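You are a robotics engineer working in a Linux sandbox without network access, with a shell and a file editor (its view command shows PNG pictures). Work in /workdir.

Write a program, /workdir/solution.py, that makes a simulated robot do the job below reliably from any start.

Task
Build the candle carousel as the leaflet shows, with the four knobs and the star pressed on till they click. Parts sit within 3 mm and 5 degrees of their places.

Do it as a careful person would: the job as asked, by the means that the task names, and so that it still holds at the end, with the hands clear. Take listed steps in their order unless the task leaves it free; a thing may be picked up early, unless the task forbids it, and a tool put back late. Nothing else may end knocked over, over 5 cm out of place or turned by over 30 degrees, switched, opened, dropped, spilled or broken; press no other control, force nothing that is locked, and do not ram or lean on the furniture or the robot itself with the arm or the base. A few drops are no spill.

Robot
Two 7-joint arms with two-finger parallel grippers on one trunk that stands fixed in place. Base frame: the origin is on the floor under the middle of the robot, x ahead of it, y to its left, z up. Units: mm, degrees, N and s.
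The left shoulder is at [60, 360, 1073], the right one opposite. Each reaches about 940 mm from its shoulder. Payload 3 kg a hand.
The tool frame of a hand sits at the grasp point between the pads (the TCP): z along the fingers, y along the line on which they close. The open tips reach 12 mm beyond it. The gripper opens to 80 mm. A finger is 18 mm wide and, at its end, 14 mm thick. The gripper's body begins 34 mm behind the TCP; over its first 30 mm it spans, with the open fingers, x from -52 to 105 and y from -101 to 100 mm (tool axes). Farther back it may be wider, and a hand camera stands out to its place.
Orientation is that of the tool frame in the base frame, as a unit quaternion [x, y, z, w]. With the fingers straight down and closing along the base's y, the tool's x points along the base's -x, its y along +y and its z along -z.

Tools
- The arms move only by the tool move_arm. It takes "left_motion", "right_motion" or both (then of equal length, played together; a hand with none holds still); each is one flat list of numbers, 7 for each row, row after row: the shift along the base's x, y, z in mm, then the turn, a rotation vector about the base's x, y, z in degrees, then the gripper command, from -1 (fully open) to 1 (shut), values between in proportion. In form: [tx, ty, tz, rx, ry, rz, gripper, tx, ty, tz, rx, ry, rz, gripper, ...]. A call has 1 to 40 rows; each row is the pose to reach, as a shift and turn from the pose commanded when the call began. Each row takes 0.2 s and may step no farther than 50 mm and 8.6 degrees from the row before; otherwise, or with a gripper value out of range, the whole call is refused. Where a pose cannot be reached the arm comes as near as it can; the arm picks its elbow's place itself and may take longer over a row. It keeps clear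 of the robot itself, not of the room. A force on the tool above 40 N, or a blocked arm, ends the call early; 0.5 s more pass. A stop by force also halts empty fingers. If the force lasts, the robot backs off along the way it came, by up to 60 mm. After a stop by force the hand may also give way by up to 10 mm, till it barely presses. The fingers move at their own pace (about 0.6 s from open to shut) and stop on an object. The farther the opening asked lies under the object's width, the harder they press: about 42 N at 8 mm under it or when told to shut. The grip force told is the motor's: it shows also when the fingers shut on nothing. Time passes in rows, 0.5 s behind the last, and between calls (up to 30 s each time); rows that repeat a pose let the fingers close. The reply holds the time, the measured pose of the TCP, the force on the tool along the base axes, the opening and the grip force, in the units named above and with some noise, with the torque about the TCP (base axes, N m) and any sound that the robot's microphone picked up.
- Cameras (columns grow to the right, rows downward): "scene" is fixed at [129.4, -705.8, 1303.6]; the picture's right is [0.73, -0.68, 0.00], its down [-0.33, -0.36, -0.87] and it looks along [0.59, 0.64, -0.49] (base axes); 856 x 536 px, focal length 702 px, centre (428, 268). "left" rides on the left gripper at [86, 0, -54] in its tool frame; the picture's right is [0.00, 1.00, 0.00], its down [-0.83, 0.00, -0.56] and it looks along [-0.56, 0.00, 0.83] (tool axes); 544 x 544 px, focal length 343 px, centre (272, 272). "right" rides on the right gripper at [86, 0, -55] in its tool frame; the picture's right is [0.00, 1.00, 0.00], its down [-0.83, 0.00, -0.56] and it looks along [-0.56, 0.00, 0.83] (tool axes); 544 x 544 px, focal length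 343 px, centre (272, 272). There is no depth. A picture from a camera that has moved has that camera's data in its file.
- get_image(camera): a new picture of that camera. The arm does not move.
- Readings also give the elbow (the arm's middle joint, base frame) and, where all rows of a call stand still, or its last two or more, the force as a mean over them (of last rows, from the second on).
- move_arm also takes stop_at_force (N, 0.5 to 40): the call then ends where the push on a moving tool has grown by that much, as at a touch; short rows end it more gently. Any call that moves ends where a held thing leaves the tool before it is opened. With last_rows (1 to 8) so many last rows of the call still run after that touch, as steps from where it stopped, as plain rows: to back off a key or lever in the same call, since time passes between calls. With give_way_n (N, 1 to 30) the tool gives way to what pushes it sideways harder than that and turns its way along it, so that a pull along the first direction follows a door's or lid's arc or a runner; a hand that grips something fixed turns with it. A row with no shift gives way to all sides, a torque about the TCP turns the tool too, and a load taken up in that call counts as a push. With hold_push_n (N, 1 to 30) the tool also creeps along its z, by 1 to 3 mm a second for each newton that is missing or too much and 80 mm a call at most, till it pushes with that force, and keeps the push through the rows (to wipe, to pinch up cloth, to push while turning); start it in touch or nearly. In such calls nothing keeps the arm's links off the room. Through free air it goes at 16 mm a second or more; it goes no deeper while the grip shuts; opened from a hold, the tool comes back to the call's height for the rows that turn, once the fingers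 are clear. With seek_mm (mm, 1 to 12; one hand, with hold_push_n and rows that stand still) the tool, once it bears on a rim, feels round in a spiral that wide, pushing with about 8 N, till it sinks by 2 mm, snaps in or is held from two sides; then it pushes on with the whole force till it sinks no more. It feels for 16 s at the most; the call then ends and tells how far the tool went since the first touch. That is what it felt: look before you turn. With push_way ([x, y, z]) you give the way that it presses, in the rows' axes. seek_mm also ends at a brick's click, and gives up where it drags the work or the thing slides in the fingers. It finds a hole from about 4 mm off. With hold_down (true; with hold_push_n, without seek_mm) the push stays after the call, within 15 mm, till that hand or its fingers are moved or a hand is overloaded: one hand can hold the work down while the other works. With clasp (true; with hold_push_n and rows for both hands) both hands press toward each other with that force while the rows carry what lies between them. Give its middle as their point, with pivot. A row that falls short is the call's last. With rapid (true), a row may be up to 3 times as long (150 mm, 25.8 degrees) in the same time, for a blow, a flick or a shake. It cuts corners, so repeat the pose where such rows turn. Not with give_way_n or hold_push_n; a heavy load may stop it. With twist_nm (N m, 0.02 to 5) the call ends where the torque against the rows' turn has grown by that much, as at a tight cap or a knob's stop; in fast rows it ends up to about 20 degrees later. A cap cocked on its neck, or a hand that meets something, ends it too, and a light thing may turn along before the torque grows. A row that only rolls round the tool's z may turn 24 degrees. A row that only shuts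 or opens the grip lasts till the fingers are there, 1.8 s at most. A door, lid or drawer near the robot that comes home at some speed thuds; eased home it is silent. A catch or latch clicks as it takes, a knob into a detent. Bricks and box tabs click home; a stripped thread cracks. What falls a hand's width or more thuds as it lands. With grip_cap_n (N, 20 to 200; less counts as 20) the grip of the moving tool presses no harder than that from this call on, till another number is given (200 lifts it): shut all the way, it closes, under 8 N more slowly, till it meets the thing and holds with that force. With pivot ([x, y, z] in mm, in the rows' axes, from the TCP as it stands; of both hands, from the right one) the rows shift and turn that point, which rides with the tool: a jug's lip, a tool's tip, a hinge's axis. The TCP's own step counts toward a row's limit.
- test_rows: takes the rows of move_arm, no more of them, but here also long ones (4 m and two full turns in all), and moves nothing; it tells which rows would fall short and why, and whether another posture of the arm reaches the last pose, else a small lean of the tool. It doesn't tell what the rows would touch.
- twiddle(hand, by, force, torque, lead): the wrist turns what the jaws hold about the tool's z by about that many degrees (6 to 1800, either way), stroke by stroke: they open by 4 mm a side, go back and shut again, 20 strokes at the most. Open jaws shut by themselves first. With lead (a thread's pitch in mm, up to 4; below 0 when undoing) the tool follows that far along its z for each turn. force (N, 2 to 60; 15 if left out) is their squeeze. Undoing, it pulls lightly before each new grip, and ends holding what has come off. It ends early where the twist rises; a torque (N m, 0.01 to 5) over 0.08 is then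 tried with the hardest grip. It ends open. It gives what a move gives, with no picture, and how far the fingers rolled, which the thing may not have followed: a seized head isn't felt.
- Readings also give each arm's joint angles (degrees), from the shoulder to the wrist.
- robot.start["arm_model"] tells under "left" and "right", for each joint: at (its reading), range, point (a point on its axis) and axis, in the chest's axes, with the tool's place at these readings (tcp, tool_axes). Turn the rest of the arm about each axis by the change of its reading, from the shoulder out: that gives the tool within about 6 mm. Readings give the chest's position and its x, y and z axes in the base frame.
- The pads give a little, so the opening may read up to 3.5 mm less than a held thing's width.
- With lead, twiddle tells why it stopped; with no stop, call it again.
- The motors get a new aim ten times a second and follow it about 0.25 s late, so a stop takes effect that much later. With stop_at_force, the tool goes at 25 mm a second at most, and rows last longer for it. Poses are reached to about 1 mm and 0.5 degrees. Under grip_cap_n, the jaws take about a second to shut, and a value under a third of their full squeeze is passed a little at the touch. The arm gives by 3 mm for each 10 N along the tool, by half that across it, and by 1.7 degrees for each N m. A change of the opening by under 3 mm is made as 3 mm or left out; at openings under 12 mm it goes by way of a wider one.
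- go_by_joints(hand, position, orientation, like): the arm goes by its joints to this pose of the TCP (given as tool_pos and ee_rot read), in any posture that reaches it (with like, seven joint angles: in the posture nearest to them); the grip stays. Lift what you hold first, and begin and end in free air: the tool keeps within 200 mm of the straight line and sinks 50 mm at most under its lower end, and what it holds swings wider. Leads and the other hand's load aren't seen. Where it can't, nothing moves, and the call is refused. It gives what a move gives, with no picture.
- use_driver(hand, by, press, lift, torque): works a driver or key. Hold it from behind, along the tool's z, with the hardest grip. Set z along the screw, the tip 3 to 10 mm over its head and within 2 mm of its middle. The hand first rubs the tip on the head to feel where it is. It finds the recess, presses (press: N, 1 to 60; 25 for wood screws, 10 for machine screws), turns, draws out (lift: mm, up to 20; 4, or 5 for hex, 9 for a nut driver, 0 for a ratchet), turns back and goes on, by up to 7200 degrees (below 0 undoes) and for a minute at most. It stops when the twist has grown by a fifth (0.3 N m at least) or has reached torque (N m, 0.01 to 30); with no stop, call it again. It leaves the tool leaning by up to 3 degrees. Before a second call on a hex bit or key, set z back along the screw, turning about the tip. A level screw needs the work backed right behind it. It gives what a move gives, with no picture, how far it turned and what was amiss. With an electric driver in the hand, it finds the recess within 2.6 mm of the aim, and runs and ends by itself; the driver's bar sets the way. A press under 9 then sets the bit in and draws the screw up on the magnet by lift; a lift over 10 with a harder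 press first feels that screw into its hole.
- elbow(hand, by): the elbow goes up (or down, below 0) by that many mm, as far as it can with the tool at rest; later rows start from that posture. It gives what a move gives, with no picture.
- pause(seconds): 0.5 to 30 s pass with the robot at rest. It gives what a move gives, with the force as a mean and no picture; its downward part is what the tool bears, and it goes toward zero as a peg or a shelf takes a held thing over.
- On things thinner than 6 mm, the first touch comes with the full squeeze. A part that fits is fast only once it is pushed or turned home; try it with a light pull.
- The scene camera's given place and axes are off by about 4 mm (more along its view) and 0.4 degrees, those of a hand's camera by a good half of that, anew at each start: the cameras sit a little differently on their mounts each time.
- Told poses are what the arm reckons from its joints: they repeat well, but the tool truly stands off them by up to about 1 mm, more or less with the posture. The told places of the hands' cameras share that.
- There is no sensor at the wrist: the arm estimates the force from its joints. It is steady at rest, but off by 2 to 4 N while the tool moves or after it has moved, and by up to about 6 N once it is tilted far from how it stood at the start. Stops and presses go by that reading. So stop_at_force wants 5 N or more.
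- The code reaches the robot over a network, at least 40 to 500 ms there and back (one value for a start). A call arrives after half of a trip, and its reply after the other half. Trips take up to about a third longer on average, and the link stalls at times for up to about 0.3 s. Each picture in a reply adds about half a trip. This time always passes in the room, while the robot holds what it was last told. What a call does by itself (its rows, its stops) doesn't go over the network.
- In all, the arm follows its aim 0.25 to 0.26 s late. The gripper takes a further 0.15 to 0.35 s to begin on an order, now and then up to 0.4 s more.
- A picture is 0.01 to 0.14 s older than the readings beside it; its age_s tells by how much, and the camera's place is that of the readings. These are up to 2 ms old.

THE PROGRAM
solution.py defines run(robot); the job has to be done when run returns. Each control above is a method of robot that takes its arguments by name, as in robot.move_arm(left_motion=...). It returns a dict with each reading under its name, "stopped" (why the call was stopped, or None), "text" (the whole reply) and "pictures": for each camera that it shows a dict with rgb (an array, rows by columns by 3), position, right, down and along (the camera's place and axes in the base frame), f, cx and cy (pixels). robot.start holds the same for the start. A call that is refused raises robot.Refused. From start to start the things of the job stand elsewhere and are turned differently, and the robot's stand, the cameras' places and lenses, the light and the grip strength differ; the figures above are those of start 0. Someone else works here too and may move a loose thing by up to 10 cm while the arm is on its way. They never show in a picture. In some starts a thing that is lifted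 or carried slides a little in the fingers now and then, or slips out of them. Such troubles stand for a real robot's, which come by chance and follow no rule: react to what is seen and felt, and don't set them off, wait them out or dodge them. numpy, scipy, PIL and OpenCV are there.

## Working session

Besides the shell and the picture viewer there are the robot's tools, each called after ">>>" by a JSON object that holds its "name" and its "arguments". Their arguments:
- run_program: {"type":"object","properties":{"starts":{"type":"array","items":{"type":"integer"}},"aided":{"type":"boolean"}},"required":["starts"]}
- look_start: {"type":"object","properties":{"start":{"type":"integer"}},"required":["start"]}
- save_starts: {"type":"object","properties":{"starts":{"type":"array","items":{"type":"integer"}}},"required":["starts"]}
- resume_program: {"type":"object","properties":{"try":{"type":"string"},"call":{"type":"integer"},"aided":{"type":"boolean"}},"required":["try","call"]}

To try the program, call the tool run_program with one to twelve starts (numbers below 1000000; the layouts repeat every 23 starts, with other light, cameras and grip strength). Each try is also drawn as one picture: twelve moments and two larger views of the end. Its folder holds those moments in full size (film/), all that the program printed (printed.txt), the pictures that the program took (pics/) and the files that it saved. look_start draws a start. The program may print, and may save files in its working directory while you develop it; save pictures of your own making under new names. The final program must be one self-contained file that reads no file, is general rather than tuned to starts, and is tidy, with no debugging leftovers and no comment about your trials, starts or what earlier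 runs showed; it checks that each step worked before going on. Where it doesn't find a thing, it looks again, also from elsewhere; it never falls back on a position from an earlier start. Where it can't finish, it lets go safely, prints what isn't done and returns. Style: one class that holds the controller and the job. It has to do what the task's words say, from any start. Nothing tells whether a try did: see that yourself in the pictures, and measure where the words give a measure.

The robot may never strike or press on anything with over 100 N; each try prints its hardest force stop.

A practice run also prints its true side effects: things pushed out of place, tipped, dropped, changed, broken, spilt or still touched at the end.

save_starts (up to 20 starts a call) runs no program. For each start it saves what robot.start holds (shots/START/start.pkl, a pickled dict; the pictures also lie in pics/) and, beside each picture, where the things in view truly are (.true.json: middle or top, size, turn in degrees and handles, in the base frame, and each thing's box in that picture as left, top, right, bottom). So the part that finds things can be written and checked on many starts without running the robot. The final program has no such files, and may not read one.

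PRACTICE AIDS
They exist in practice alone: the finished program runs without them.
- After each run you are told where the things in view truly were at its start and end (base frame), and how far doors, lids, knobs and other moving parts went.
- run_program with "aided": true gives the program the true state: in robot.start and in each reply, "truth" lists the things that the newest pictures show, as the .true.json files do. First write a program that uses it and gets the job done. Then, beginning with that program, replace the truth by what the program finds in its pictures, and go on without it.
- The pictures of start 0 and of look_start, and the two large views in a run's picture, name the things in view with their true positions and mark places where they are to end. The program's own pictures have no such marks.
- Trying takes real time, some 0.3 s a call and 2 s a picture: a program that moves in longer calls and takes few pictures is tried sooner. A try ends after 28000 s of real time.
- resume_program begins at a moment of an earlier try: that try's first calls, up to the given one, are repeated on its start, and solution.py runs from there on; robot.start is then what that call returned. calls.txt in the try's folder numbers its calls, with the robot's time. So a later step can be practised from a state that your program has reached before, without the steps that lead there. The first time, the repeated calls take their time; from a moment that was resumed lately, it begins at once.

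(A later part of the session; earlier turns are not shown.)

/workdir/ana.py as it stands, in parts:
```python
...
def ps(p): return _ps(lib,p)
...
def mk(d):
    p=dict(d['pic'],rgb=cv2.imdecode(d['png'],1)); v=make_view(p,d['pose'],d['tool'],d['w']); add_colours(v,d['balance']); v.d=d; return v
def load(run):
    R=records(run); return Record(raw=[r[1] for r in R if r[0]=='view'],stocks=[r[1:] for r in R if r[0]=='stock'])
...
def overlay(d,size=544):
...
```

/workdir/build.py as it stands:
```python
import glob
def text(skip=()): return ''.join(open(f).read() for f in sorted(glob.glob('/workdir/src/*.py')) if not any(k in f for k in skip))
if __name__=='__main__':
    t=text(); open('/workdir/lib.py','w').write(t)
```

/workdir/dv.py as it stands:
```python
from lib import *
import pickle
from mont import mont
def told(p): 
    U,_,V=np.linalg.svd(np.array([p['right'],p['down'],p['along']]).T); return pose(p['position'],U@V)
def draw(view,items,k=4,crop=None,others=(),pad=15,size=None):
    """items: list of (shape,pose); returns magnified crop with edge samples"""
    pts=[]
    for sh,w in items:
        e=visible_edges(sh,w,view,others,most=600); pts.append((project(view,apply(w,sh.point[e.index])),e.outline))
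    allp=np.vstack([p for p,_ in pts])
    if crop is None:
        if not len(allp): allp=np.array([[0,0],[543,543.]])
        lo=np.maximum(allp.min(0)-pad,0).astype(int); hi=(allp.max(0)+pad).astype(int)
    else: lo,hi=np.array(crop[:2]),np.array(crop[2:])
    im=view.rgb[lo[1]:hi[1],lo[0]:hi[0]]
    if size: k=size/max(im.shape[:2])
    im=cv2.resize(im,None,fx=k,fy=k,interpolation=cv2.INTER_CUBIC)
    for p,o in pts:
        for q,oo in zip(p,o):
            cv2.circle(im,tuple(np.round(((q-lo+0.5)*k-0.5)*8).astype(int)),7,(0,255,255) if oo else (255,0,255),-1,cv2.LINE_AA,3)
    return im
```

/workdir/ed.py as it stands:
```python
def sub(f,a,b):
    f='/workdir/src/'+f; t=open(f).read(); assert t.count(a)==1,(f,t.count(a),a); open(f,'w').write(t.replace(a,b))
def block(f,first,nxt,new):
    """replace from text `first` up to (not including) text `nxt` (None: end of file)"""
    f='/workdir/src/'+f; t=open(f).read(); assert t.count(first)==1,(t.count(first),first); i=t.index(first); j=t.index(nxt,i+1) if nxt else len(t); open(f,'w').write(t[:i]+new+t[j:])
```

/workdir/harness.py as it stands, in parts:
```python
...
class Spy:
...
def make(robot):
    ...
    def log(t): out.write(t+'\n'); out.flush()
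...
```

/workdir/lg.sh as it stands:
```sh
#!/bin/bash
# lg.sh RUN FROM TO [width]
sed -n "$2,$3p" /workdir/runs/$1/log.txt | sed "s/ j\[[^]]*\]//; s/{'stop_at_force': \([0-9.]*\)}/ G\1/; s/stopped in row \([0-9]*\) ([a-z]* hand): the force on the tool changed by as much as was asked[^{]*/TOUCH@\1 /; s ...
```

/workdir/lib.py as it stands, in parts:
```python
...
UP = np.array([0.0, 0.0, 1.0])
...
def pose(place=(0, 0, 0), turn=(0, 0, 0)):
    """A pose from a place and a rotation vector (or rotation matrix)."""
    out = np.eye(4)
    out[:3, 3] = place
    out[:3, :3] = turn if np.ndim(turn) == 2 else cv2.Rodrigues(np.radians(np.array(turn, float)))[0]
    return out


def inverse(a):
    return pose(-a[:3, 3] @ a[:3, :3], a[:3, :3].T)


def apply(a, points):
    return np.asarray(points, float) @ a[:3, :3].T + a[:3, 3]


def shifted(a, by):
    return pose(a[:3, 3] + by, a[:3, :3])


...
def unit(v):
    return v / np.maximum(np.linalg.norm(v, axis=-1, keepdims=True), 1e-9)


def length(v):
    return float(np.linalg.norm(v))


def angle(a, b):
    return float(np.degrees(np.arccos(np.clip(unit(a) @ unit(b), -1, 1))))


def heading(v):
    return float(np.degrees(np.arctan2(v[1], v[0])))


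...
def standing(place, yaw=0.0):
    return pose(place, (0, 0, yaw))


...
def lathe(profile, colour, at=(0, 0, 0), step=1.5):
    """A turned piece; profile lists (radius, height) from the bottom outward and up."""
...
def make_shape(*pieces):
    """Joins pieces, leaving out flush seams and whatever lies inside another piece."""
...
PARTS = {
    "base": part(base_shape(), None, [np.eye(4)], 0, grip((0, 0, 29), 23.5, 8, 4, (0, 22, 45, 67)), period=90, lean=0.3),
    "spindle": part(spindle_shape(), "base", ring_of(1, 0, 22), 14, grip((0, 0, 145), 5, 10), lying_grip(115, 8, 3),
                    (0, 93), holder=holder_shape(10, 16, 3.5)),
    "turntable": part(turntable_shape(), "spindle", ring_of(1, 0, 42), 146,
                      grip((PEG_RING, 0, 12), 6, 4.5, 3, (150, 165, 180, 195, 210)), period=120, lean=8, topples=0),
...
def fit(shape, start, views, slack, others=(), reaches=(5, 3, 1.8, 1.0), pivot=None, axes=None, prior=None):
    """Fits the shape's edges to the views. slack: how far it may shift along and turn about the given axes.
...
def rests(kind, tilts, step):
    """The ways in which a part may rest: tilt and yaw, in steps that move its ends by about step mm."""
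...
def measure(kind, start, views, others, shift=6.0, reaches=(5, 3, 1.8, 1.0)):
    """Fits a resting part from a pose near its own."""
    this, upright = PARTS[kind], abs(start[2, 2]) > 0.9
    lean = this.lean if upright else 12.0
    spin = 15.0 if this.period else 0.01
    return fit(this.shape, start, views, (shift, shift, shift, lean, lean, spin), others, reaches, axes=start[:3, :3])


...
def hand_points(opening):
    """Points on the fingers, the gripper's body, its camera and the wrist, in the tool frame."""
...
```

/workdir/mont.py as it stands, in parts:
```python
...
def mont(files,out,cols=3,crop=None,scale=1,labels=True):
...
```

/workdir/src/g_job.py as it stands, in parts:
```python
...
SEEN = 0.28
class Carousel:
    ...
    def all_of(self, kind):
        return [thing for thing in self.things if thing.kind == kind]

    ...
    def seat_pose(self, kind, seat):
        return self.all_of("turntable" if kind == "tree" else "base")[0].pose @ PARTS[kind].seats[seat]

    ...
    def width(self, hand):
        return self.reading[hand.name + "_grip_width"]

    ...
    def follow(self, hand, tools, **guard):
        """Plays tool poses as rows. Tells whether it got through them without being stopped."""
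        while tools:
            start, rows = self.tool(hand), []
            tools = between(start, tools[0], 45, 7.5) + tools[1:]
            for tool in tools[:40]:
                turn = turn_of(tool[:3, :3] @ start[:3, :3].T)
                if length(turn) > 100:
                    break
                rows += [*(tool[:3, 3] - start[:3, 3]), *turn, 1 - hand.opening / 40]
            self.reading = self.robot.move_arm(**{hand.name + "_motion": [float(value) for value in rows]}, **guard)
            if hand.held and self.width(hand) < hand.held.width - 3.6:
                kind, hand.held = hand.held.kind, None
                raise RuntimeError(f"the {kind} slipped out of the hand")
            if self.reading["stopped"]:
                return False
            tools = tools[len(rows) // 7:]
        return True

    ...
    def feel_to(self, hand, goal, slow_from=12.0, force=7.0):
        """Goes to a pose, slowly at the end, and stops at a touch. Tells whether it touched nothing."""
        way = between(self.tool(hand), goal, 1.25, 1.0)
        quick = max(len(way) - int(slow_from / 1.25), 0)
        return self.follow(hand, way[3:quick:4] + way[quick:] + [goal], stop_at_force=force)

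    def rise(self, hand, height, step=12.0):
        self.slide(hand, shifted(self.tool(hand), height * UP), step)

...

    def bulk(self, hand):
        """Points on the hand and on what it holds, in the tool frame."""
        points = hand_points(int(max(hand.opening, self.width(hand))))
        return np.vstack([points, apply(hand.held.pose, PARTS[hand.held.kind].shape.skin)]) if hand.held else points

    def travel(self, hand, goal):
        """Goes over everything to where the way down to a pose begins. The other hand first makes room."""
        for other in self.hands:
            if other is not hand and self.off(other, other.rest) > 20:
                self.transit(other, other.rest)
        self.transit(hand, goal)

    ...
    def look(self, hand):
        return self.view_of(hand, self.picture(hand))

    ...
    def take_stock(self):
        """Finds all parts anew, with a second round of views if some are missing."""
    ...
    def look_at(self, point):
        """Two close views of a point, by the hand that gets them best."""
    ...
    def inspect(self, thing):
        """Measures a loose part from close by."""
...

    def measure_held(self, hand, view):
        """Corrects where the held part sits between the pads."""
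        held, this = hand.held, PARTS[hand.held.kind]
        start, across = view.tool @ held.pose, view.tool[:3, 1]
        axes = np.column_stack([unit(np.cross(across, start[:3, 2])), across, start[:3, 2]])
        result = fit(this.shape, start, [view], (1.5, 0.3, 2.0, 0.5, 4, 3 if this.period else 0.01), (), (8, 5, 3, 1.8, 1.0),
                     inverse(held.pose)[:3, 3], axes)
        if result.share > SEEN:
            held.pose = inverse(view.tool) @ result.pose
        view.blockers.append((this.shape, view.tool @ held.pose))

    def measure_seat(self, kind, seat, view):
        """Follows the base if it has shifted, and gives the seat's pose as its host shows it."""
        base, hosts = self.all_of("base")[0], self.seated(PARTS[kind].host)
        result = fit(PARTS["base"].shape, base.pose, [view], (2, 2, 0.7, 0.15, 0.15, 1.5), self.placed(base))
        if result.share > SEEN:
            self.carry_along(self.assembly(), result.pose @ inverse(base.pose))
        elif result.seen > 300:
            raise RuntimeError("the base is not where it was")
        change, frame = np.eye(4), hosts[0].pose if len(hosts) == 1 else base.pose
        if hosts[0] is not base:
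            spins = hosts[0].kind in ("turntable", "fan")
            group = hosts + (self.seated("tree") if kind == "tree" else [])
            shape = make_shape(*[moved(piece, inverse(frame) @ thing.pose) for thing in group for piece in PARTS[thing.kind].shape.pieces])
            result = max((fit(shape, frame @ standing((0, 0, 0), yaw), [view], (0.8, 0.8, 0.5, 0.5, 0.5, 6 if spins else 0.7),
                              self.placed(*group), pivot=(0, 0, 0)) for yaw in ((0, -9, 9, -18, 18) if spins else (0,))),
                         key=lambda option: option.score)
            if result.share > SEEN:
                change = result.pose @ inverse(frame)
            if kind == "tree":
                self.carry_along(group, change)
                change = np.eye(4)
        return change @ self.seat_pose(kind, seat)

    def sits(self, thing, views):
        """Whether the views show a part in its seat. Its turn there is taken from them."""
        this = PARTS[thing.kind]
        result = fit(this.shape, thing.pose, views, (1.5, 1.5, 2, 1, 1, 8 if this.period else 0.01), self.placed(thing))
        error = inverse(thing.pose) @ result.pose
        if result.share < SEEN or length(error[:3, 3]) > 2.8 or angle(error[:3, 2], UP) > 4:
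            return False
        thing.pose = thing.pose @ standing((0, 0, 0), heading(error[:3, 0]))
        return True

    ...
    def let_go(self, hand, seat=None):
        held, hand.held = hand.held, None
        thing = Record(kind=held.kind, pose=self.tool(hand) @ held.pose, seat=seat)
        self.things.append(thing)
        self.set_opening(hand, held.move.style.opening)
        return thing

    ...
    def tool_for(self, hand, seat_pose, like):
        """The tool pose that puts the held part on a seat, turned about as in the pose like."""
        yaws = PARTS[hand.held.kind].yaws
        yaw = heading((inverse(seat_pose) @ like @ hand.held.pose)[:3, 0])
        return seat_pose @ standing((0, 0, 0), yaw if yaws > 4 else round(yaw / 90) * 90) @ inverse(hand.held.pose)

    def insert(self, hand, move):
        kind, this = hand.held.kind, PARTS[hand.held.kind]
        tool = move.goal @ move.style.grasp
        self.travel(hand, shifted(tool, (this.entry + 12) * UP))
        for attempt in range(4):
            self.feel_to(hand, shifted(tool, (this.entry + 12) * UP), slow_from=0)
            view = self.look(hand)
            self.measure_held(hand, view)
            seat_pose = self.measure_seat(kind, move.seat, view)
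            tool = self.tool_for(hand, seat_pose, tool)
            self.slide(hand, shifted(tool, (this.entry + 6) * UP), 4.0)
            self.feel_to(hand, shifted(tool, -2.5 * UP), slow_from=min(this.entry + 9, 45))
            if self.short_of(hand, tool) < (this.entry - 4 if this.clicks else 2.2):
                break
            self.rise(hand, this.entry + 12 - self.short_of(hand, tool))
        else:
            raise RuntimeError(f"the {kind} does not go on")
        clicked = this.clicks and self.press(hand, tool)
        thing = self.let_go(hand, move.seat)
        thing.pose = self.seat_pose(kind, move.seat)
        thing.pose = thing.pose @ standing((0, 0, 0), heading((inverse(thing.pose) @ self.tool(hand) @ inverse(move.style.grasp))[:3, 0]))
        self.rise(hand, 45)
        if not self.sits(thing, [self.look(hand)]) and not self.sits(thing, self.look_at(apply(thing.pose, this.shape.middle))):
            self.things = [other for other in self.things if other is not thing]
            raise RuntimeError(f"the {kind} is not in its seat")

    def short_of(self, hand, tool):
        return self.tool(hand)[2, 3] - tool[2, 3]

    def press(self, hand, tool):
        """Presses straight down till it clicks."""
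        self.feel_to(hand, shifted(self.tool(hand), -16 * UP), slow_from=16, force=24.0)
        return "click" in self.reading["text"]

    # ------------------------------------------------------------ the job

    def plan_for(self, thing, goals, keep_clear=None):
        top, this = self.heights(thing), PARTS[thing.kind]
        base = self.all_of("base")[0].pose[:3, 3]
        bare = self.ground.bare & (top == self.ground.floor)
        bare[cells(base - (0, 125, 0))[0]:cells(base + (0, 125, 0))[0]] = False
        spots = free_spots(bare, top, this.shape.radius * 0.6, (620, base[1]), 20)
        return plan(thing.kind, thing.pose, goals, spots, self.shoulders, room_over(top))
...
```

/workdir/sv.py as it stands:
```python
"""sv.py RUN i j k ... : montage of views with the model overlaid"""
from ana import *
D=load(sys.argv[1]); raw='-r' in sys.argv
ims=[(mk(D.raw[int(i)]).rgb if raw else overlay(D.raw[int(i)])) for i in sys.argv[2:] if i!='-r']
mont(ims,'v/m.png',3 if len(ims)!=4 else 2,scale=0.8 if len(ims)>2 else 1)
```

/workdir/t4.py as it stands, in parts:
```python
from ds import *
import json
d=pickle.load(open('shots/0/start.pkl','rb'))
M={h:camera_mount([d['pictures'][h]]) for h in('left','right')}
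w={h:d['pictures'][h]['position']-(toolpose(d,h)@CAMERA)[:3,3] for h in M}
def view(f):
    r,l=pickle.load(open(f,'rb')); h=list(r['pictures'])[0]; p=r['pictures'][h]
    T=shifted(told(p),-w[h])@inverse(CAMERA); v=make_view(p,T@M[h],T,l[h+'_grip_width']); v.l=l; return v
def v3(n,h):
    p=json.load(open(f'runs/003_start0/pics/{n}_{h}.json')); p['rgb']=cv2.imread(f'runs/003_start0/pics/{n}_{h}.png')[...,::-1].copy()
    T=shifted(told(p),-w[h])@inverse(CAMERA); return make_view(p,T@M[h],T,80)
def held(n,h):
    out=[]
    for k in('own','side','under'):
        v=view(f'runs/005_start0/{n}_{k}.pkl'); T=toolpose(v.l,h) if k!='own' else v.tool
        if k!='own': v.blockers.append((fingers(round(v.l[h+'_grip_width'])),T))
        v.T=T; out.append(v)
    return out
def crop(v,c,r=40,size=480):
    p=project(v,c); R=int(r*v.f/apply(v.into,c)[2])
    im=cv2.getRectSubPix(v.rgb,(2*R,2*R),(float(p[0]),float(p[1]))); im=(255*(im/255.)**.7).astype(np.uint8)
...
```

```bash
cd /workdir; python - <<'EOF'
from ed import *
sub('g_job.py',"self.width(hand) < hand.held.width - 3.6","self.width(hand) < 2.0")
block('g_job.py',"    def bulk(self","    def travel(self",'''    def bulk(self, hand):
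        """Points on the hand and on what it holds, in the tool frame, with room for that to slide down."""
        points = hand_points(int(max(hand.opening, self.width(hand))))
        if not hand.held:
            return points
        skin = apply(hand.held.pose, PARTS[hand.held.kind].shape.skin)
        return np.vstack([points, skin, skin + (0, 0, 16)])

''')
block('g_job.py',"    def measure_held(self","    def measure_seat(self",'''    def measure_held(self, hand, view):
        """Corrects where the held part sits between the pads, where it may have slid or swung."""
        held, this = hand.held, PARTS[hand.held.kind]
        across, results = view.tool[:3, 1], []
        for slid, swung in product((0, 5, 10, 15, 21), (0, -12, 12)):
            start = shifted(view.tool @ pose(turn=(0, swung, 0)) @ held.pose, -slid * UP)
            axes = np.column_stack([unit(np.cross(across, start[:3, 2])), across, start[:3, 2]])
            result = fit(this.shape, start, [view], (1.5, 0.3, 2.5, 0.5, 4, 3 if this.period else 0.01), (),
                         (7, 4, 2, 1.0), apply(inverse(start), view.tool[:3, 3]), axes)
            results.append((result.score - (0.03 * result.seen if slid or swung else 0), result))
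        result = max(results, key=lambda pair: pair[0])[1]
        if result.share < SEEN:
            raise RuntimeError(f"the {held.kind} has turned in the hand")
        held.pose = inverse(view.tool) @ result.pose
        view.blockers.append((this.shape, result.pose))

''')
sub('g_job.py',"length(error[:3, 3]) > 2.8","length(error[:3, 3] * (1, 1, 0.7)) > 2.8")
block('g_job.py',"    def insert(self","    # ------------------------------------------------------------ the job",'''    def insert(self, hand, move):
        kind, this = hand.held.kind, PARTS[hand.held.kind]
        tool = move.goal @ inverse(hand.held.pose)
        self.travel(hand, shifted(tool, (this.entry + 28) * UP))
        for attempt in range(4):
            self.feel_to(hand, shifted(tool, (this.entry + (16 if attempt else 28)) * UP), slow_from=0)
            view = self.look(hand)
            self.measure_held(hand, view)
            tool = self.tool_for(hand, self.measure_seat(kind, move.seat, view), tool)
            self.feel_to(hand, shifted(tool, (this.entry + 7) * UP), slow_from=0)
            self.feel_to(hand, shifted(tool, -4 * UP), slow_from=min(this.entry + 12, 45))
            caught = 16 if kind == "brace" else this.entry - 3.5
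            if self.short_of(hand, tool) > caught and attempt:
                self.follow(hand, [self.tool(hand)] * 2, hold_push_n=10, seek_mm=4, push_way=[0, 0, -1])
            if self.short_of(hand, tool) < caught:
                break
            self.rise(hand, 10)
        else:
            raise RuntimeError(f"the {kind} does not go on")
        if this.clicks:
            self.press(hand, tool)
        elif self.short_of(hand, tool) > 1.5:
            self.feel_to(hand, shifted(tool, -7 * UP), slow_from=45, force=18.0)
        yaw = heading((inverse(self.seat_pose(kind, move.seat)) @ self.tool(hand) @ hand.held.pose)[:3, 0])
        thing = self.let_go(hand, move.seat)
        thing.pose = self.seat_pose(kind, move.seat) @ standing((0, 0, 0), yaw)
        self.rise(hand, 45)
        if not self.sits(thing, [self.look(hand)]) and not self.sits(thing, self.look_at(apply(thing.pose, this.shape.middle))):
            self.things = [other for other in self.things if other is not thing]
            raise RuntimeError(f"the {kind} is not in its seat")

    def short_of(self, hand, tool):
        return self.tool(hand)[2, 3] - tool[2, 3]

    def press(self, hand, tool):
        """Presses straight down till it clicks."""
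        for force in (16.0, 24.0, 32.0):
            self.feel_to(hand, shifted(self.tool(hand), -18 * UP), slow_from=18, force=force)
            if "click" in self.reading["text"]:
                return True
        return False

''')
EOF
python build.py
cat >> harness.py <<'EOF'
def scout(robot):
    """survey, then close looks at the small parts"""
    L,c=make(robot); c.take_stock()
    for t in c.all_of('knob')+c.all_of('star')+[t for t in c.all_of('tree') if t.pose[2,2]<0.7]:
        try: c.inspect(t)
        except RuntimeError as e: pass
full=run
def run(robot):
    s=int(os.getcwd().split('start')[-1].split('/')[0]) if 'start' in os.getcwd() else 0
    try: (scout if 2300<=s<2323 else full)(robot)
    except Exception: print(traceback.format_exc()[-600:])
EOF
```

```text
(no output)
```

>>> {"name": "run_program", "arguments": {"starts": [2,2305,2308,2301,2322,2319], "aided": true}}

```text
start 2: the program ran to its end; ended at 1629 s after 611 calls; force stops 0; side effects: none; picture: runs/009_start2/film.png
truly, at the start (base frame, mm): carousel base middle [713.0, 48.0, 758.0], turned -95.0 degrees; steel spindle middle [825.0, 235.0, 833.0], turned -90.0 degrees; white turntable middle [583.0, 438.0, 763.0], turned -49.0 degrees; fir tree middle [679.0, 218.0, 775.0], turned 125.0 degrees; fir tree middle [617.0, 201.0, 775.0], turned 109.0 degrees; fir tree middle [660.0, 331.0, 775.0], turned 149.0 degrees; turned pillar middle [855.0, -110.0, 814.0], turned -90.0 degrees; turned pillar middle [855.0, -165.0, 814.0], turned -90.0 degrees; turned pillar middle [795.0, -110.0, 814.0], turned -90.0 degrees; turned pillar middle [795.0, -165.0, 814.0], turned -90.0 degrees; red cross brace middle [905.0, -305.0, 754.0], turned -138.0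 degrees; little red candle middle [700.0, -120.0, 778.0], turned -90.0 degrees; little red candle middle [700.0, -186.0, 778.0], turned -90.0 degrees; little red candle middle [700.0, -252.0, 778.0], turned -90.0 degrees; little red candle middle [700.0, -318.0, 778.0], turned -90.0 degrees; fan wheel middle [818.0, 429.0, 759.0], turned -125.0 degrees
truly, at the end (base frame, mm): carousel base middle [640.0, 47.0, 758.0], turned -95.0 degrees; steel spindle middle [640.0, 47.0, 843.0], turned -106.0 degrees; white turntable middle [640.0, 47.0, 795.0], turned 32.0 degrees; fir tree middle [655.0, 77.0, 815.0], turned 64.0 degrees; fir tree middle [658.0, 19.0, 815.0], turned -170.0 degrees; fir tree middle [607.0, 45.0, 815.0], turned -166.0 degrees; turned pillar middle [587.0, 2.0, 824.0], turned -95.0 degrees; turned pillar middle [596.0, 101.0, 824.0], turned -95.0 degrees; turned pillar middle [686.0, -7.0, 824.0], turned -35.0 degrees; turned pillar middle [694.0, 92.0, 824.0], turned -125.0 degrees; red cross brace middle [641.0, 47.0, 877.0], turned -140.0 degrees; little red candle middle [633.0, -33.0, 791.0], turned -47.0 degrees; little red candle middle [560.0, 54.0, 791.0], turned -77.0 degrees; little red candle middle [722.0, 40.0, 791.0], turned 23.0 degrees; little red candle middle [648.0, 127.0, 791.0], turned -36.0 degrees; fan wheel middle [818.0, 429.0, 759.0], turned -125.0 degrees
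Hitch: the fingers missed the knob
Hitch: a base cannot be found
Hitch: a base cannot be found
Hitch: a base cannot be found
Hitch: a base cannot be found
Hitch: a base cannot be found
Hitch: the right arm did not reach its pose
Hitch: the right arm did not reach its pose
Not done: base, spindle, turntable, tree, candle, pillar, brace, knob, fan, star

start 2305: the program ran to its end; ended at 121 s after 48 calls; force stops 0; side effects: none; picture: runs/009_start2305/film.png
truly, at the start (base frame, mm): carousel base middle [712.0, 63.0, 758.0], turned -89.0 degrees; steel spindle middle [822.0, 233.0, 833.0], turned -93.0 degrees; white turntable middle [652.0, 488.0, 763.0], turned 19.0 degrees; fir tree middle [766.0, 258.0, 775.0], turned 72.0 degrees; fir tree middle [650.0, 365.0, 775.0], turned 54.0 degrees; fir tree middle [587.0, 304.0, 775.0], turned -107.0 degrees; turned pillar middle [846.0, -101.0, 814.0], turned -87.0 degrees; turned pillar middle [849.0, -156.0, 814.0], turned -87.0 degrees; turned pillar middle [787.0, -104.0, 814.0], turned -87.0 degrees; turned pillar middle [789.0, -159.0, 814.0], turned -87.0 degrees; red cross brace middle [867.0, -298.0, 759.0], turned 43.0 degrees; little red candle middle [692.0, -118.0, 778.0], turned -87.0 degrees; little red candle middle [695.0, -184.0, 778.0], turned -87.0 degrees; little red candle middle [699.0, -250.0, 778.0], turned -87.0 degrees; little red candle middle [702.0, -316.0, 778.0], turned -87.0 degrees; fan wheel middle [854.0, 402.0, 759.0], turned 90.0 degrees
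truly, at the end (base frame, mm): carousel base middle [712.0, 63.0, 758.0], turned -89.0 degrees; steel spindle middle [822.0, 233.0, 833.0], turned -93.0 degrees; white turntable middle [652.0, 488.0, 763.0], turned 19.0 degrees; fir tree middle [766.0, 258.0, 775.0], turned 72.0 degrees; fir tree middle [650.0, 365.0, 775.0], turned 54.0 degrees; fir tree middle [587.0, 304.0, 775.0], turned -107.0 degrees; turned pillar middle [846.0, -101.0, 814.0], turned -87.0 degrees; turned pillar middle [849.0, -156.0, 814.0], turned -87.0 degrees; turned pillar middle [787.0, -104.0, 814.0], turned -87.0 degrees; turned pillar middle [789.0, -159.0, 814.0], turned -87.0 degrees; red cross brace middle [867.0, -298.0, 759.0], turned 43.0 degrees; little red candle middle [692.0, -118.0, 778.0], turned -87.0 degrees; little red candle middle [695.0, -184.0, 778.0], turned -87.0 degrees; little red candle middle [699.0, -250.0, 778.0], turned -87.0 degrees; little red candle middle [702.0, -316.0, 778.0], turned -87.0 degrees; fan wheel middle [854.0, 402.0, 759.0], turned 90.0 degrees

start 2308: the program ran to its end; ended at 132 s after 50 calls; force stops 0; side effects: none; picture: runs/009_start2308/film.png
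truly, at the start (base frame, mm): carousel base middle [691.0, 62.0, 758.0], turned -92.0 degrees; steel spindle middle [810.0, 261.0, 833.0], turned -88.0 degrees; white turntable middle [581.0, 426.0, 768.0], turned 135.0 degrees; fir tree middle [688.0, 185.0, 755.0], turned -11.0 degrees; fir tree middle [584.0, 318.0, 775.0], turned 131.0 degrees; fir tree middle [645.0, 222.0, 775.0], turned 2.0 degrees; turned pillar middle [872.0, -115.0, 814.0], turned -96.0 degrees; turned pillar middle [867.0, -169.0, 814.0], turned -96.0 degrees; turned pillar middle [812.0, -109.0, 814.0], turned -96.0 degrees; turned pillar middle [807.0, -164.0, 814.0], turned -96.0 degrees; red cross brace middle [811.0, -281.0, 764.0], turned -51.0 degrees; little red candle middle [717.0, -110.0, 778.0], turned -96.0 degrees; little red candle middle [710.0, -175.0, 778.0], turned -96.0 degrees; little red candle middle [704.0, -241.0, 778.0], turned -96.0 degrees; little red candle middle [698.0, -307.0, 778.0], turned -96.0 degrees; fan wheel middle [838.0, 447.0, 759.0], turned 110.0 degrees
truly, at the end (base frame, mm): carousel base middle [691.0, 62.0, 758.0], turned -92.0 degrees; steel spindle middle [810.0, 261.0, 833.0], turned -88.0 degrees; white turntable middle [581.0, 426.0, 768.0], turned 135.0 degrees; fir tree middle [688.0, 185.0, 755.0], turned -11.0 degrees; fir tree middle [584.0, 318.0, 775.0], turned 131.0 degrees; fir tree middle [645.0, 222.0, 775.0], turned 2.0 degrees; turned pillar middle [872.0, -115.0, 814.0], turned -96.0 degrees; turned pillar middle [867.0, -169.0, 814.0], turned -96.0 degrees; turned pillar middle [812.0, -109.0, 814.0], turned -96.0 degrees; turned pillar middle [807.0, -164.0, 814.0], turned -96.0 degrees; red cross brace middle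 [811.0, -281.0, 764.0], turned -51.0 degrees; little red candle middle [717.0, -110.0, 778.0], turned -96.0 degrees; little red candle middle [710.0, -175.0, 778.0], turned -96.0 degrees; little red candle middle [704.0, -241.0, 778.0], turned -96.0 degrees; little red candle middle [698.0, -307.0, 778.0], turned -96.0 degrees; fan wheel middle [838.0, 447.0, 759.0], turned 110.0 degrees

start 2301: the program ran to its end; ended at 129 s after 53 calls; force stops 0; side effects: none; picture: runs/009_start2301/film.png
truly, at the start (base frame, mm): carousel base middle [711.0, -75.0, 758.0], turned -90.0 degrees; steel spindle middle [833.0, 90.0, 833.0], turned -88.0 degrees; white turntable middle [601.0, 253.0, 767.0], turned 100.0 degrees; fir tree middle [667.0, 166.0, 775.0], turned 41.0 degrees; fir tree middle [535.0, 65.0, 752.0], turned 90.0 degrees; fir tree middle [792.0, 106.0, 775.0], turned 36.0 degrees; turned pillar middle [835.0, -260.0, 814.0], turned -90.0 degrees; turned pillar middle [835.0, -315.0, 814.0], turned -90.0 degrees; turned pillar middle [775.0, -260.0, 814.0], turned -90.0 degrees; turned pillar middle [775.0, -315.0, 814.0], turned -90.0 degrees; red cross brace middle [827.0, -458.0, 762.0], turned 132.0 degrees; little red candle middle [680.0, -270.0, 778.0], turned -90.0 degrees; little red candle middle [680.0, -336.0, 778.0], turned -90.0 degrees; little red candle middle [680.0, -402.0, 778.0], turned -90.0 degrees; little red candle middle [680.0, -468.0, 778.0], turned -90.0 degrees; fan wheel middle [839.0, 297.0, 759.0], turned 50.0 degrees
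truly, at the end (base frame, mm): carousel base middle [711.0, -75.0, 758.0], turned -90.0 degrees; steel spindle middle [833.0, 90.0, 833.0], turned -88.0 degrees; white turntable middle [601.0, 253.0, 767.0], turned 100.0 degrees; fir tree middle [667.0, 166.0, 775.0], turned 41.0 degrees; fir tree middle [535.0, 65.0, 752.0], turned 90.0 degrees; fir tree middle [792.0, 106.0, 775.0], turned 36.0 degrees; turned pillar middle [835.0, -260.0, 814.0], turned -90.0 degrees; turned pillar middle [835.0, -315.0, 814.0], turned -90.0 degrees; turned pillar middle [775.0, -260.0, 814.0], turned -90.0 degrees; turned pillar middle [775.0, -315.0, 814.0], turned -90.0 degrees; red cross brace middle [827.0, -458.0, 762.0], turned 132.0 degrees; little red candle middle [680.0, -270.0, 778.0], turned -90.0 degrees; little red candle middle [680.0, -336.0, 778.0], turned -90.0 degrees; little red candle middle [680.0, -402.0, 778.0], turned -90.0 degrees; little red candle middle [680.0, -468.0, 778.0], turned -90.0 degrees; fan wheel middle [839.0, 297.0, 759.0], turned 50.0 degrees

start 2322: the program ran to its end; ended at 129 s after 51 calls; force stops 0; side effects: none; picture: runs/009_start2322/film.png
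truly, at the start (base frame, mm): carousel base middle [731.0, 118.0, 758.0], turned -88.0 degrees; steel spindle middle [814.0, 276.0, 833.0], turned -90.0 degrees; white turntable middle [583.0, 427.0, 765.0], turned -127.0 degrees; fir tree middle [819.0, 375.0, 775.0], turned -62.0 degrees; fir tree middle [657.0, 539.0, 767.0], turned 164.0 degrees; fir tree middle [902.0, 261.0, 753.0], turned -69.0 degrees; turned pillar middle [861.0, -62.0, 814.0], turned -93.0 degrees; turned pillar middle [858.0, -117.0, 814.0], turned -93.0 degrees; turned pillar middle [801.0, -58.0, 814.0], turned -93.0 degrees; turned pillar middle [798.0, -113.0, 814.0], turned -93.0 degrees; red cross brace middle [806.0, -231.0, 764.0], turned -48.0 degrees; little red candle middle [706.0, -63.0, 778.0], turned -93.0 degrees; little red candle middle [702.0, -129.0, 778.0], turned -93.0 degrees; little red candle middle [698.0, -194.0, 778.0], turned -93.0 degrees; little red candle middle [694.0, -260.0, 778.0], turned -93.0 degrees; fan wheel middle [788.0, 525.0, 758.0], turned -92.0 degrees
truly, at the end (base frame, mm): carousel base middle [731.0, 118.0, 758.0], turned -88.0 degrees; steel spindle middle [814.0, 276.0, 833.0], turned -90.0 degrees; white turntable middle [583.0, 427.0, 765.0], turned -127.0 degrees; fir tree middle [819.0, 375.0, 775.0], turned -62.0 degrees; fir tree middle [657.0, 539.0, 767.0], turned 164.0 degrees; fir tree middle [902.0, 261.0, 753.0], turned -69.0 degrees; turned pillar middle [861.0, -62.0, 814.0], turned -93.0 degrees; turned pillar middle [858.0, -117.0, 814.0], turned -93.0 degrees; turned pillar middle [801.0, -58.0, 814.0], turned -93.0 degrees; turned pillar middle [798.0, -113.0, 814.0], turned -93.0 degrees; red cross brace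 middle [806.0, -231.0, 764.0], turned -48.0 degrees; little red candle middle [706.0, -63.0, 778.0], turned -93.0 degrees; little red candle middle [702.0, -129.0, 778.0], turned -93.0 degrees; little red candle middle [698.0, -194.0, 778.0], turned -93.0 degrees; little red candle middle [694.0, -260.0, 778.0], turned -93.0 degrees; fan wheel middle [788.0, 525.0, 758.0], turned -92.0 degrees

start 2319: the program ran to its end; ended at 146 s after 49 calls; force stops 0; side effects: none; picture: runs/009_start2319/film.png
truly, at the start (base frame, mm): carousel base middle [756.0, 134.0, 758.0], turned -86.0 degrees; steel spindle middle [826.0, 300.0, 833.0], turned -91.0 degrees; white turntable middle [670.0, 481.0, 769.0], turned -32.0 degrees; fir tree middle [835.0, 349.0, 775.0], turned -122.0 degrees; fir tree middle [787.0, 348.0, 775.0], turned 151.0 degrees; fir tree middle [596.0, 242.0, 767.0], turned -54.0 degrees; turned pillar middle [835.0, -60.0, 814.0], turned -90.0 degrees; turned pillar middle [835.0, -115.0, 814.0], turned -90.0 degrees; turned pillar middle [775.0, -60.0, 814.0], turned -90.0 degrees; turned pillar middle [775.0, -115.0, 814.0], turned -90.0 degrees; red cross brace middle [864.0, -276.0, 756.0], turned -73.0 degrees; little red candle middle [680.0, -70.0, 778.0], turned -90.0 degrees; little red candle middle [680.0, -136.0, 778.0], turned -90.0 degrees; little red candle middle [680.0, -202.0, 778.0], turned -90.0 degrees; little red candle middle [680.0, -268.0, 778.0], turned -90.0 degrees; fan wheel middle [851.0, 508.0, 759.0], turned 79.0 degrees
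truly, at the end (base frame, mm): carousel base middle [756.0, 134.0, 758.0], turned -86.0 degrees; steel spindle middle [826.0, 300.0, 833.0], turned -91.0 degrees; white turntable middle [670.0, 481.0, 769.0], turned -32.0 degrees; fir tree middle [835.0, 349.0, 775.0], turned -122.0 degrees; fir tree middle [787.0, 348.0, 775.0], turned 151.0 degrees; fir tree middle [596.0, 242.0, 767.0], turned -54.0 degrees; turned pillar middle [835.0, -60.0, 814.0], turned -90.0 degrees; turned pillar middle [835.0, -115.0, 814.0], turned -90.0 degrees; turned pillar middle [775.0, -60.0, 814.0], turned -90.0 degrees; turned pillar middle [775.0, -115.0, 814.0], turned -90.0 degrees; red cross brace middle [864.0, -276.0, 756.0], turned -73.0 degrees; little red candle middle [680.0, -70.0, 778.0], turned -90.0 degrees; little red candle middle [680.0, -136.0, 778.0], turned -90.0 degrees; little red candle middle [680.0, -202.0, 778.0], turned -90.0 degrees; little red candle middle [680.0, -268.0, 778.0], turned -90.0 degrees; fan wheel middle [851.0, 508.0, 759.0], turned 79.0 degrees
```

```bash
cd /workdir; cat > t23.py <<'EOF'
from ana import *
from t4 import crop
ims=[]; K=[]
for r in ('009_start2','009_start2305','009_start2308','009_start2301','009_start2322','009_start2319'):
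    D=load(r); L=open(f'runs/{r}/log.txt').read().split('\n')
    import re
    for i,l in enumerate(L):
        m=re.match(r' *> inspect knob\((\S+) (\S+) (\S+) \| t(\S+)',l)
        if not m: continue
        vs=[int(re.match(r' *view (\d+)',x).group(1)) for x in L[i:i+9] if re.match(r' *view (\d+)',x)][:2]
        res=[x.strip() for x in L[i:i+10] if x.strip().startswith(('= ','!!'))][0]
        d=D.raw[vs[0]]; p=[p for k,p,s in d['things'] if k=='knob' and length(p[:3,3]-np.array([float(m.group(j)) for j in(1,2,3)]))<0.2][0]
        c=apply(p,PARTS['knob'].shape.middle)
        T=[t for j in vs for t in (D.raw[j]['truth'] or []) if t['name']=='pillar knob' and length(np.array(t['centre'])-c)<15]
        print(len(K),r[4:],vs,c.round(),'t',m.group(4),res[:50],T and (T[0]['centre'],T[0]['tilt']))
        K.append((r,vs,p,T and T[0]))
        ims+=[crop(mk(D.raw[j]),c,17,130) for j in vs]
pickle.dump(K,open('v/knobs.pkl','wb'))
mont(ims,'v/m.png',8)
EOF
python t23.py; grep -h "stock \(tree\|star\)" runs/009_start23*/log.txt | cut -c10-62 | paste - - - - ; grep -c "view\|get" runs/009_start23*/calls.txt
```

```text
0 start2 [75, 76] [ 619. -119.  754.] t 174.6 = knob(624.0 -116.5 757.2 | t75.6 az-140 yaw-50.0) []
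1 start2305 [12, 13] [ 662. -347.  760.] t 0.9 = knob(668.3 -342.3 764.8 | t122.9 az-143 yaw-52.1 []
2 start2305 [14, 15] [ 561. -215.  752.] t 174.0 = knob(560.9 -215.2 760.2 | t174.2 az52 yaw-0.1) []
3 start2305 [16, 17] [627. -85. 760.] t 1.1 = knob(629.9 -90.1 756.1 | t73.2 az114 yaw-156.0) []
4 start2305 [18, 19] [677. -84. 754.] t 176.7 = knob(681.4 -88.1 758.8 | t92.2 az123 yaw-147.4) []
5 start2308 [12, 13] [ 640. -171.  760.] t 0.6 = knob(644.1 -166.8 754.1 | t48.8 az-137 yaw-50.0) []
6 start2308 [14, 15] [ 758. -109.  754.] t 153.2 = knob(761.1 -100.5 760.6 | t98.6 az-126 yaw-36.1) []
7 start2308 [16, 17] [665. -76. 755.] t 98.0 = knob(671.0 -75.5 755.2 | t69.6 az164 yaw-105.5) []
8 start2308 [18] [961. -72. 765.] t 99.2 !! look_at: RuntimeError('the left arm did not rea []
9 start2301 [12, 13] [ 625. -241.  754.] t 173.0 = knob(634.2 -241.2 753.0 | t76.4 az169 yaw-101.2) []
10 start2301 [14, 15] [ 575. -413.  751.] t 151.4 = knob(579.8 -413.8 759.5 | t122.4 az-174 yaw-90.5 []
11 start2301 [16, 17] [ 669. -221.  756.] t 87.1 = knob(678.9 -220.9 747.0 | t80.8 az-177 yaw-87.1) []
12 start2301 [18, 19] [ 715. -236.  753.] t 179.3 = knob(724.3 -235.2 757.5 | t101.5 az172 yaw-98.3) []
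13 start2322 [12, 13] [ 660. -162.  755.] t 161.4 = knob(663.3 -158.0 758.2 | t80.5 az-149 yaw-58.7) []
14 start2322 [14, 15] [ 575. -319.  746.] t 174.4 !! inspect: RuntimeError('the knob is not where it []
15 start2322 [16, 17] [577. -42. 752.] t 109.0 !! inspect: RuntimeError('the knob is not where it []
16 start2322 [18, 19] [ 576. -192.  750.] t 1.3 !! inspect: RuntimeError('the knob is not where it []
17 start2319 [12, 13] [666. -12. 750.] t 87.9 = knob(666.1 -21.9 749.5 | t88.1 az91 yaw-178.4) []
18 start2319 [14, 15] [ 644. -283.  760.] t 0.5 = knob(649.8 -281.1 756.6 | t72.5 az-161 yaw-70.3) []
19 start2319 [16, 17] [ 571. -238.  755.] t 110.7 = knob(582.4 -236.8 746.1 | t85.8 az-165 yaw-76.2) []
20 start2319 [18, 19] [576. -22. 746.] t 176.9 !! inspect: RuntimeError('the knob is not where it []
tree(561.7 64.8 753.2 | t88.9 az-179 yaw-89.3) seat N	tree(665.5 165.4 747.9 | t0.5 az-175 yaw-0.0) seat No	tree(791.1 104.9 748.3 | t2.3 az163 yaw0.0) seat None	star(645.1 124.4 758.9 | t101.7 az-177 yaw-90.3) seat
tree(587.2 302.2 747.6 | t0.8 az163 yaw0.0) seat None	tree(650.5 364.2 747.8 | t0.8 az165 yaw0.0) seat None	tree(765.8 256.4 747.9 | t1.2 az-171 yaw-0.0) seat No	star(732.0 196.3 758.6 | t101.3 az145 yaw-124.2) seat
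tree(686.2 212.4 748.6 | t74.3 az-89 yaw1.9) seat Non	tree(582.2 319.2 748.1 | t1.1 az-149 yaw-0.0) seat No	tree(643.4 223.5 747.6 | t0.6 az180 yaw0.0) seat None	star(670.3 268.5 758.7 | t102.0 az76 yaw167.6) seat N
tree(787.1 346.9 748.5 | t2.4 az165 yaw0.0) seat None	tree(834.9 348.3 748.4 | t2.1 az163 yaw0.0) seat None	tree(595.7 242.2 739.8 | t1.1 az-171 yaw0.0) seat Non	star(694.6 365.8 753.6 | t89.9 az160 yaw-110.1) seat 
tree(821.1 374.2 748.8 | t2.5 az173 yaw0.0) seat None	tree(657.7 539.7 740.2 | t1.2 az-122 yaw-0.0) seat No	tree(877.2 250.1 755.1 | t90.0 az23 yaw112.7) seat No	star(741.0 382.3 760.6 | t111.2 az19 yaw113.2) seat N
runs/009_start2301/calls.txt:24
runs/009_start2305/calls.txt:22
runs/009_start2308/calls.txt:22
runs/009_start2319/calls.txt:22
runs/009_start2322/calls.txt:24
```

View /workdir/v/m.png

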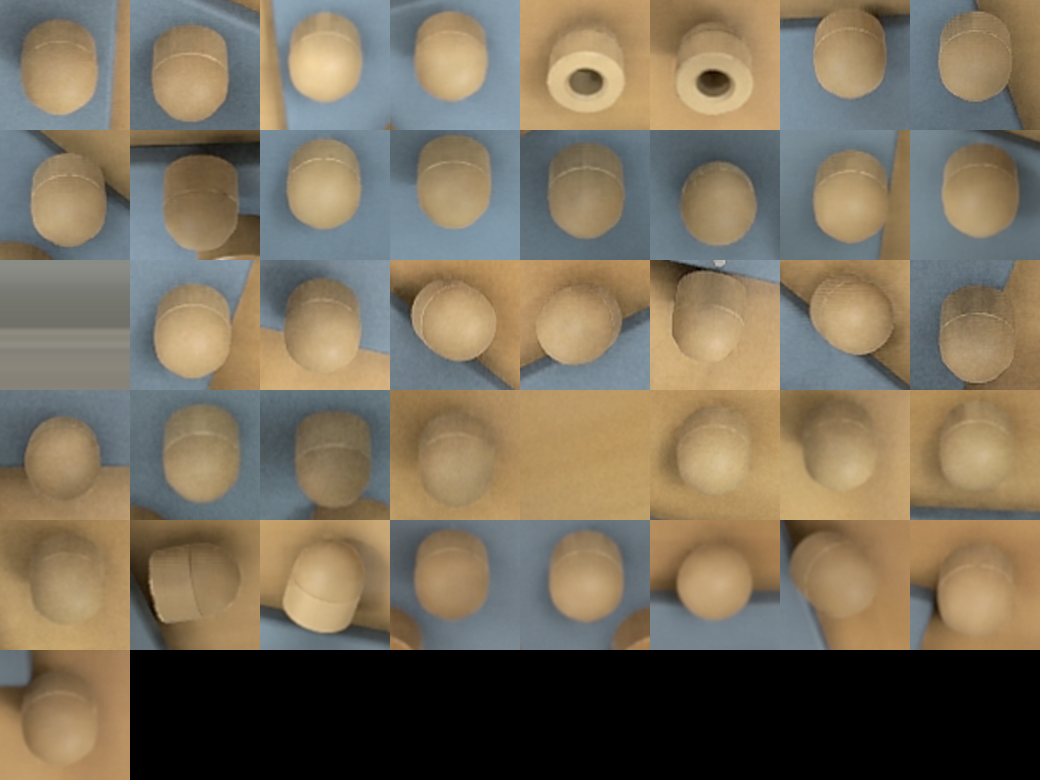

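```bash
cd /workdir; cat > t24.py <<'EOF'
from ana import *
K=pickle.load(open('v/knobs.pkl','rb')); DD={}; sh=PARTS['knob'].shape; ims=[]
for n in (0,1,5,2,17,15):
    r,vs,p,_=K[n]; D=DD.setdefault(r,None) or load(r); DD[r]=D
    V=[mk(D.raw[j]) for j in vs]; c=apply(p,sh.middle)
    res=[]
    for tilt,yaw in rests('knob',(0,90,135,180),12.):
        res.append((tilt,measure('knob',standing(c,yaw)@pose(turn=(tilt,0,0))@pose(-sh.middle),V,[])))
    best={t:max((x for tt,x in res if tt==t),key=lambda x:x.score) for t in(0,90,135,180)}
    print(n,[(t,round(x.share,2),round(x.seen),round(x.score),round(angle(x.pose[:3,2],UP))) for t,x in best.items()],best[0].pose[:3,3].round(1))
    t={2:180,17:90}.get(n,0)
    ims+=[draw(v,[(sh,best[t].pose)],size=260,pad=8) for v in V]
mont(ims,'v/m.png',4)
EOF
python t24.py
```

```text
0 [(0, np.float64(0.35), 310, 16, 3), (90, np.float64(0.4), 323, 33, 78), (135, np.float64(0.35), 659, 31, 147), (180, np.float64(0.29), 657, -5, 176)] [ 619.5 -119.2  749.6]
1 [(0, np.float64(0.3), 285, 0, 2), (90, np.float64(0.37), 339, 22, 77), (135, np.float64(0.35), 389, 21, 123), (180, np.float64(0.28), 683, -12, 179)] [ 662.6 -347.2  749.2]
5 [(0, np.float64(0.3), 288, 0, 2), (90, np.float64(0.45), 342, 51, 88), (135, np.float64(0.36), 707, 46, 146), (180, np.float64(0.28), 670, -17, 178)] [ 639.5 -171.1  749. ]
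2 [(0, np.float64(0.38), 298, 23, 3), (90, np.float64(0.4), 352, 36, 91), (135, np.float64(0.3), 708, 3, 135), (180, np.float64(0.46), 709, 114, 175)] [ 561.2 -214.5  747.6]
17 [(0, np.float64(0.27), 283, -7, 2), (90, np.float64(0.44), 319, 45, 88), (135, np.float64(0.35), 373, 19, 105), (180, np.float64(0.22), 640, -53, 179)] [666.1 -15.5 742.4]
15 [(0, np.float64(0.23), 291, -21, 1), (90, np.float64(0.21), 322, -28, 83), (135, np.float64(0.18), 427, -53, 124), (180, np.float64(0.21), 679, -58, 180)] [577.5 -42.2 741.8]
```

View /workdir/v/m.png

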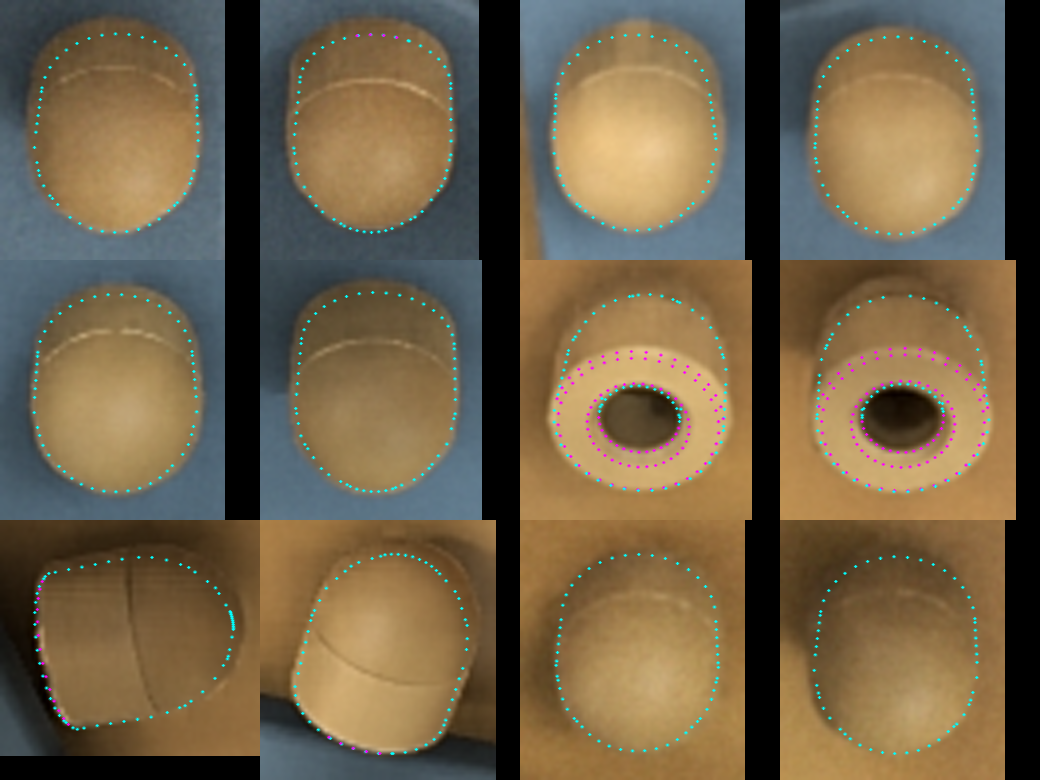

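```bash
cd /workdir; cat > t25.py <<'EOF'
from ana import *
from scipy.optimize import minimize
K=pickle.load(open('v/knobs.pkl','rb')); DD={}; sh=PARTS['knob'].shape; S=[]
for n,t in ((0,0),(1,0),(3,0),(4,0),(5,0),(7,0),(13,0),(18,0),(2,180),(17,90)):
    r,vs,p,_=K[n]; D=DD.get(r) or load(r); DD[r]=D
    V=[mk(D.raw[j]) for j in vs]; c=apply(p,sh.middle)
    res=[measure('knob',standing(c,yaw)@pose(turn=(t,0,0))@pose(-sh.middle),V,[]) for _,yaw in rests('knob',(t,),12.)]
    S.append([V,max(res,key=lambda x:x.score).pose,t])
def shape(r,h,H,e):
    dome=[(r*np.cos(a)**e,h+(H-h)*np.sin(a)**e) for a in np.radians(np.arange(15,90,15))]
    return make_shape(lathe([(0, 9), (4.3, 9), (4.3, 1.2), (5.4, 0), (r, 0), (r, h)]+dome+[(0,H)], "wood"))
def cost(x,show=False):
    s=shape(*x); tot=0
    for it in S:
        V,p,t=it; l=1 if t==0 else 10
        r=fit(s,p,V,(2,2,2,l,l,.01),reaches=(3,1.5,0.8),axes=p[:3,:3]); tot+=r.share
        if show: print(t,round(r.share,2),ps(r.pose)); it[1]=r.pose
    return -tot/len(S)
x=np.array([9.5,11,22,1]); cost(x,True)
r=minimize(cost,x,method='Nelder-Mead',options=dict(initial_simplex=np.vstack([x,x+np.diag([.4,1.2,-1,.15])]),maxfev=70)); print(r.x,r.fun); cost(r.x,True)
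s=shape(*r.x); mont([draw(v,[(s,S[i][1])],size=260,pad=8) for i in(0,4,8,9) for v in S[i][0]],'v/m.png',4)
EOF
python t25.py | tail -11
```

```text
[ 9.64588094 10.25126158 20.9249778   1.00251733] -0.6132409779318684
0 0.7 (620.2 -119.4 747.9 | t1.4 az-111 yaw-0.0)
0 0.67 (663.0 -346.5 747.6 | t2.1 az-174 yaw0.0)
0 0.63 (628.0 -85.6 747.1 | t0.2 az77 yaw-0.0)
0 0.63 (678.9 -84.0 747.5 | t0.6 az156 yaw-0.0)
0 0.76 (640.1 -170.9 747.6 | t1.0 az-133 yaw-0.0)
0 0.69 (665.8 -74.4 747.6 | t0.7 az-100 yaw-0.0)
0 0.54 (659.2 -160.3 748.2 | t1.3 az-87 yaw0.0)
0 0.55 (645.7 -282.3 747.2 | t1.7 az-127 yaw0.0)
180 0.49 (561.2 -215.0 759.4 | t179.7 az-139 yaw-0.0)
90 0.47 (666.4 -21.7 748.4 | t87.7 az91 yaw-179.3)
```

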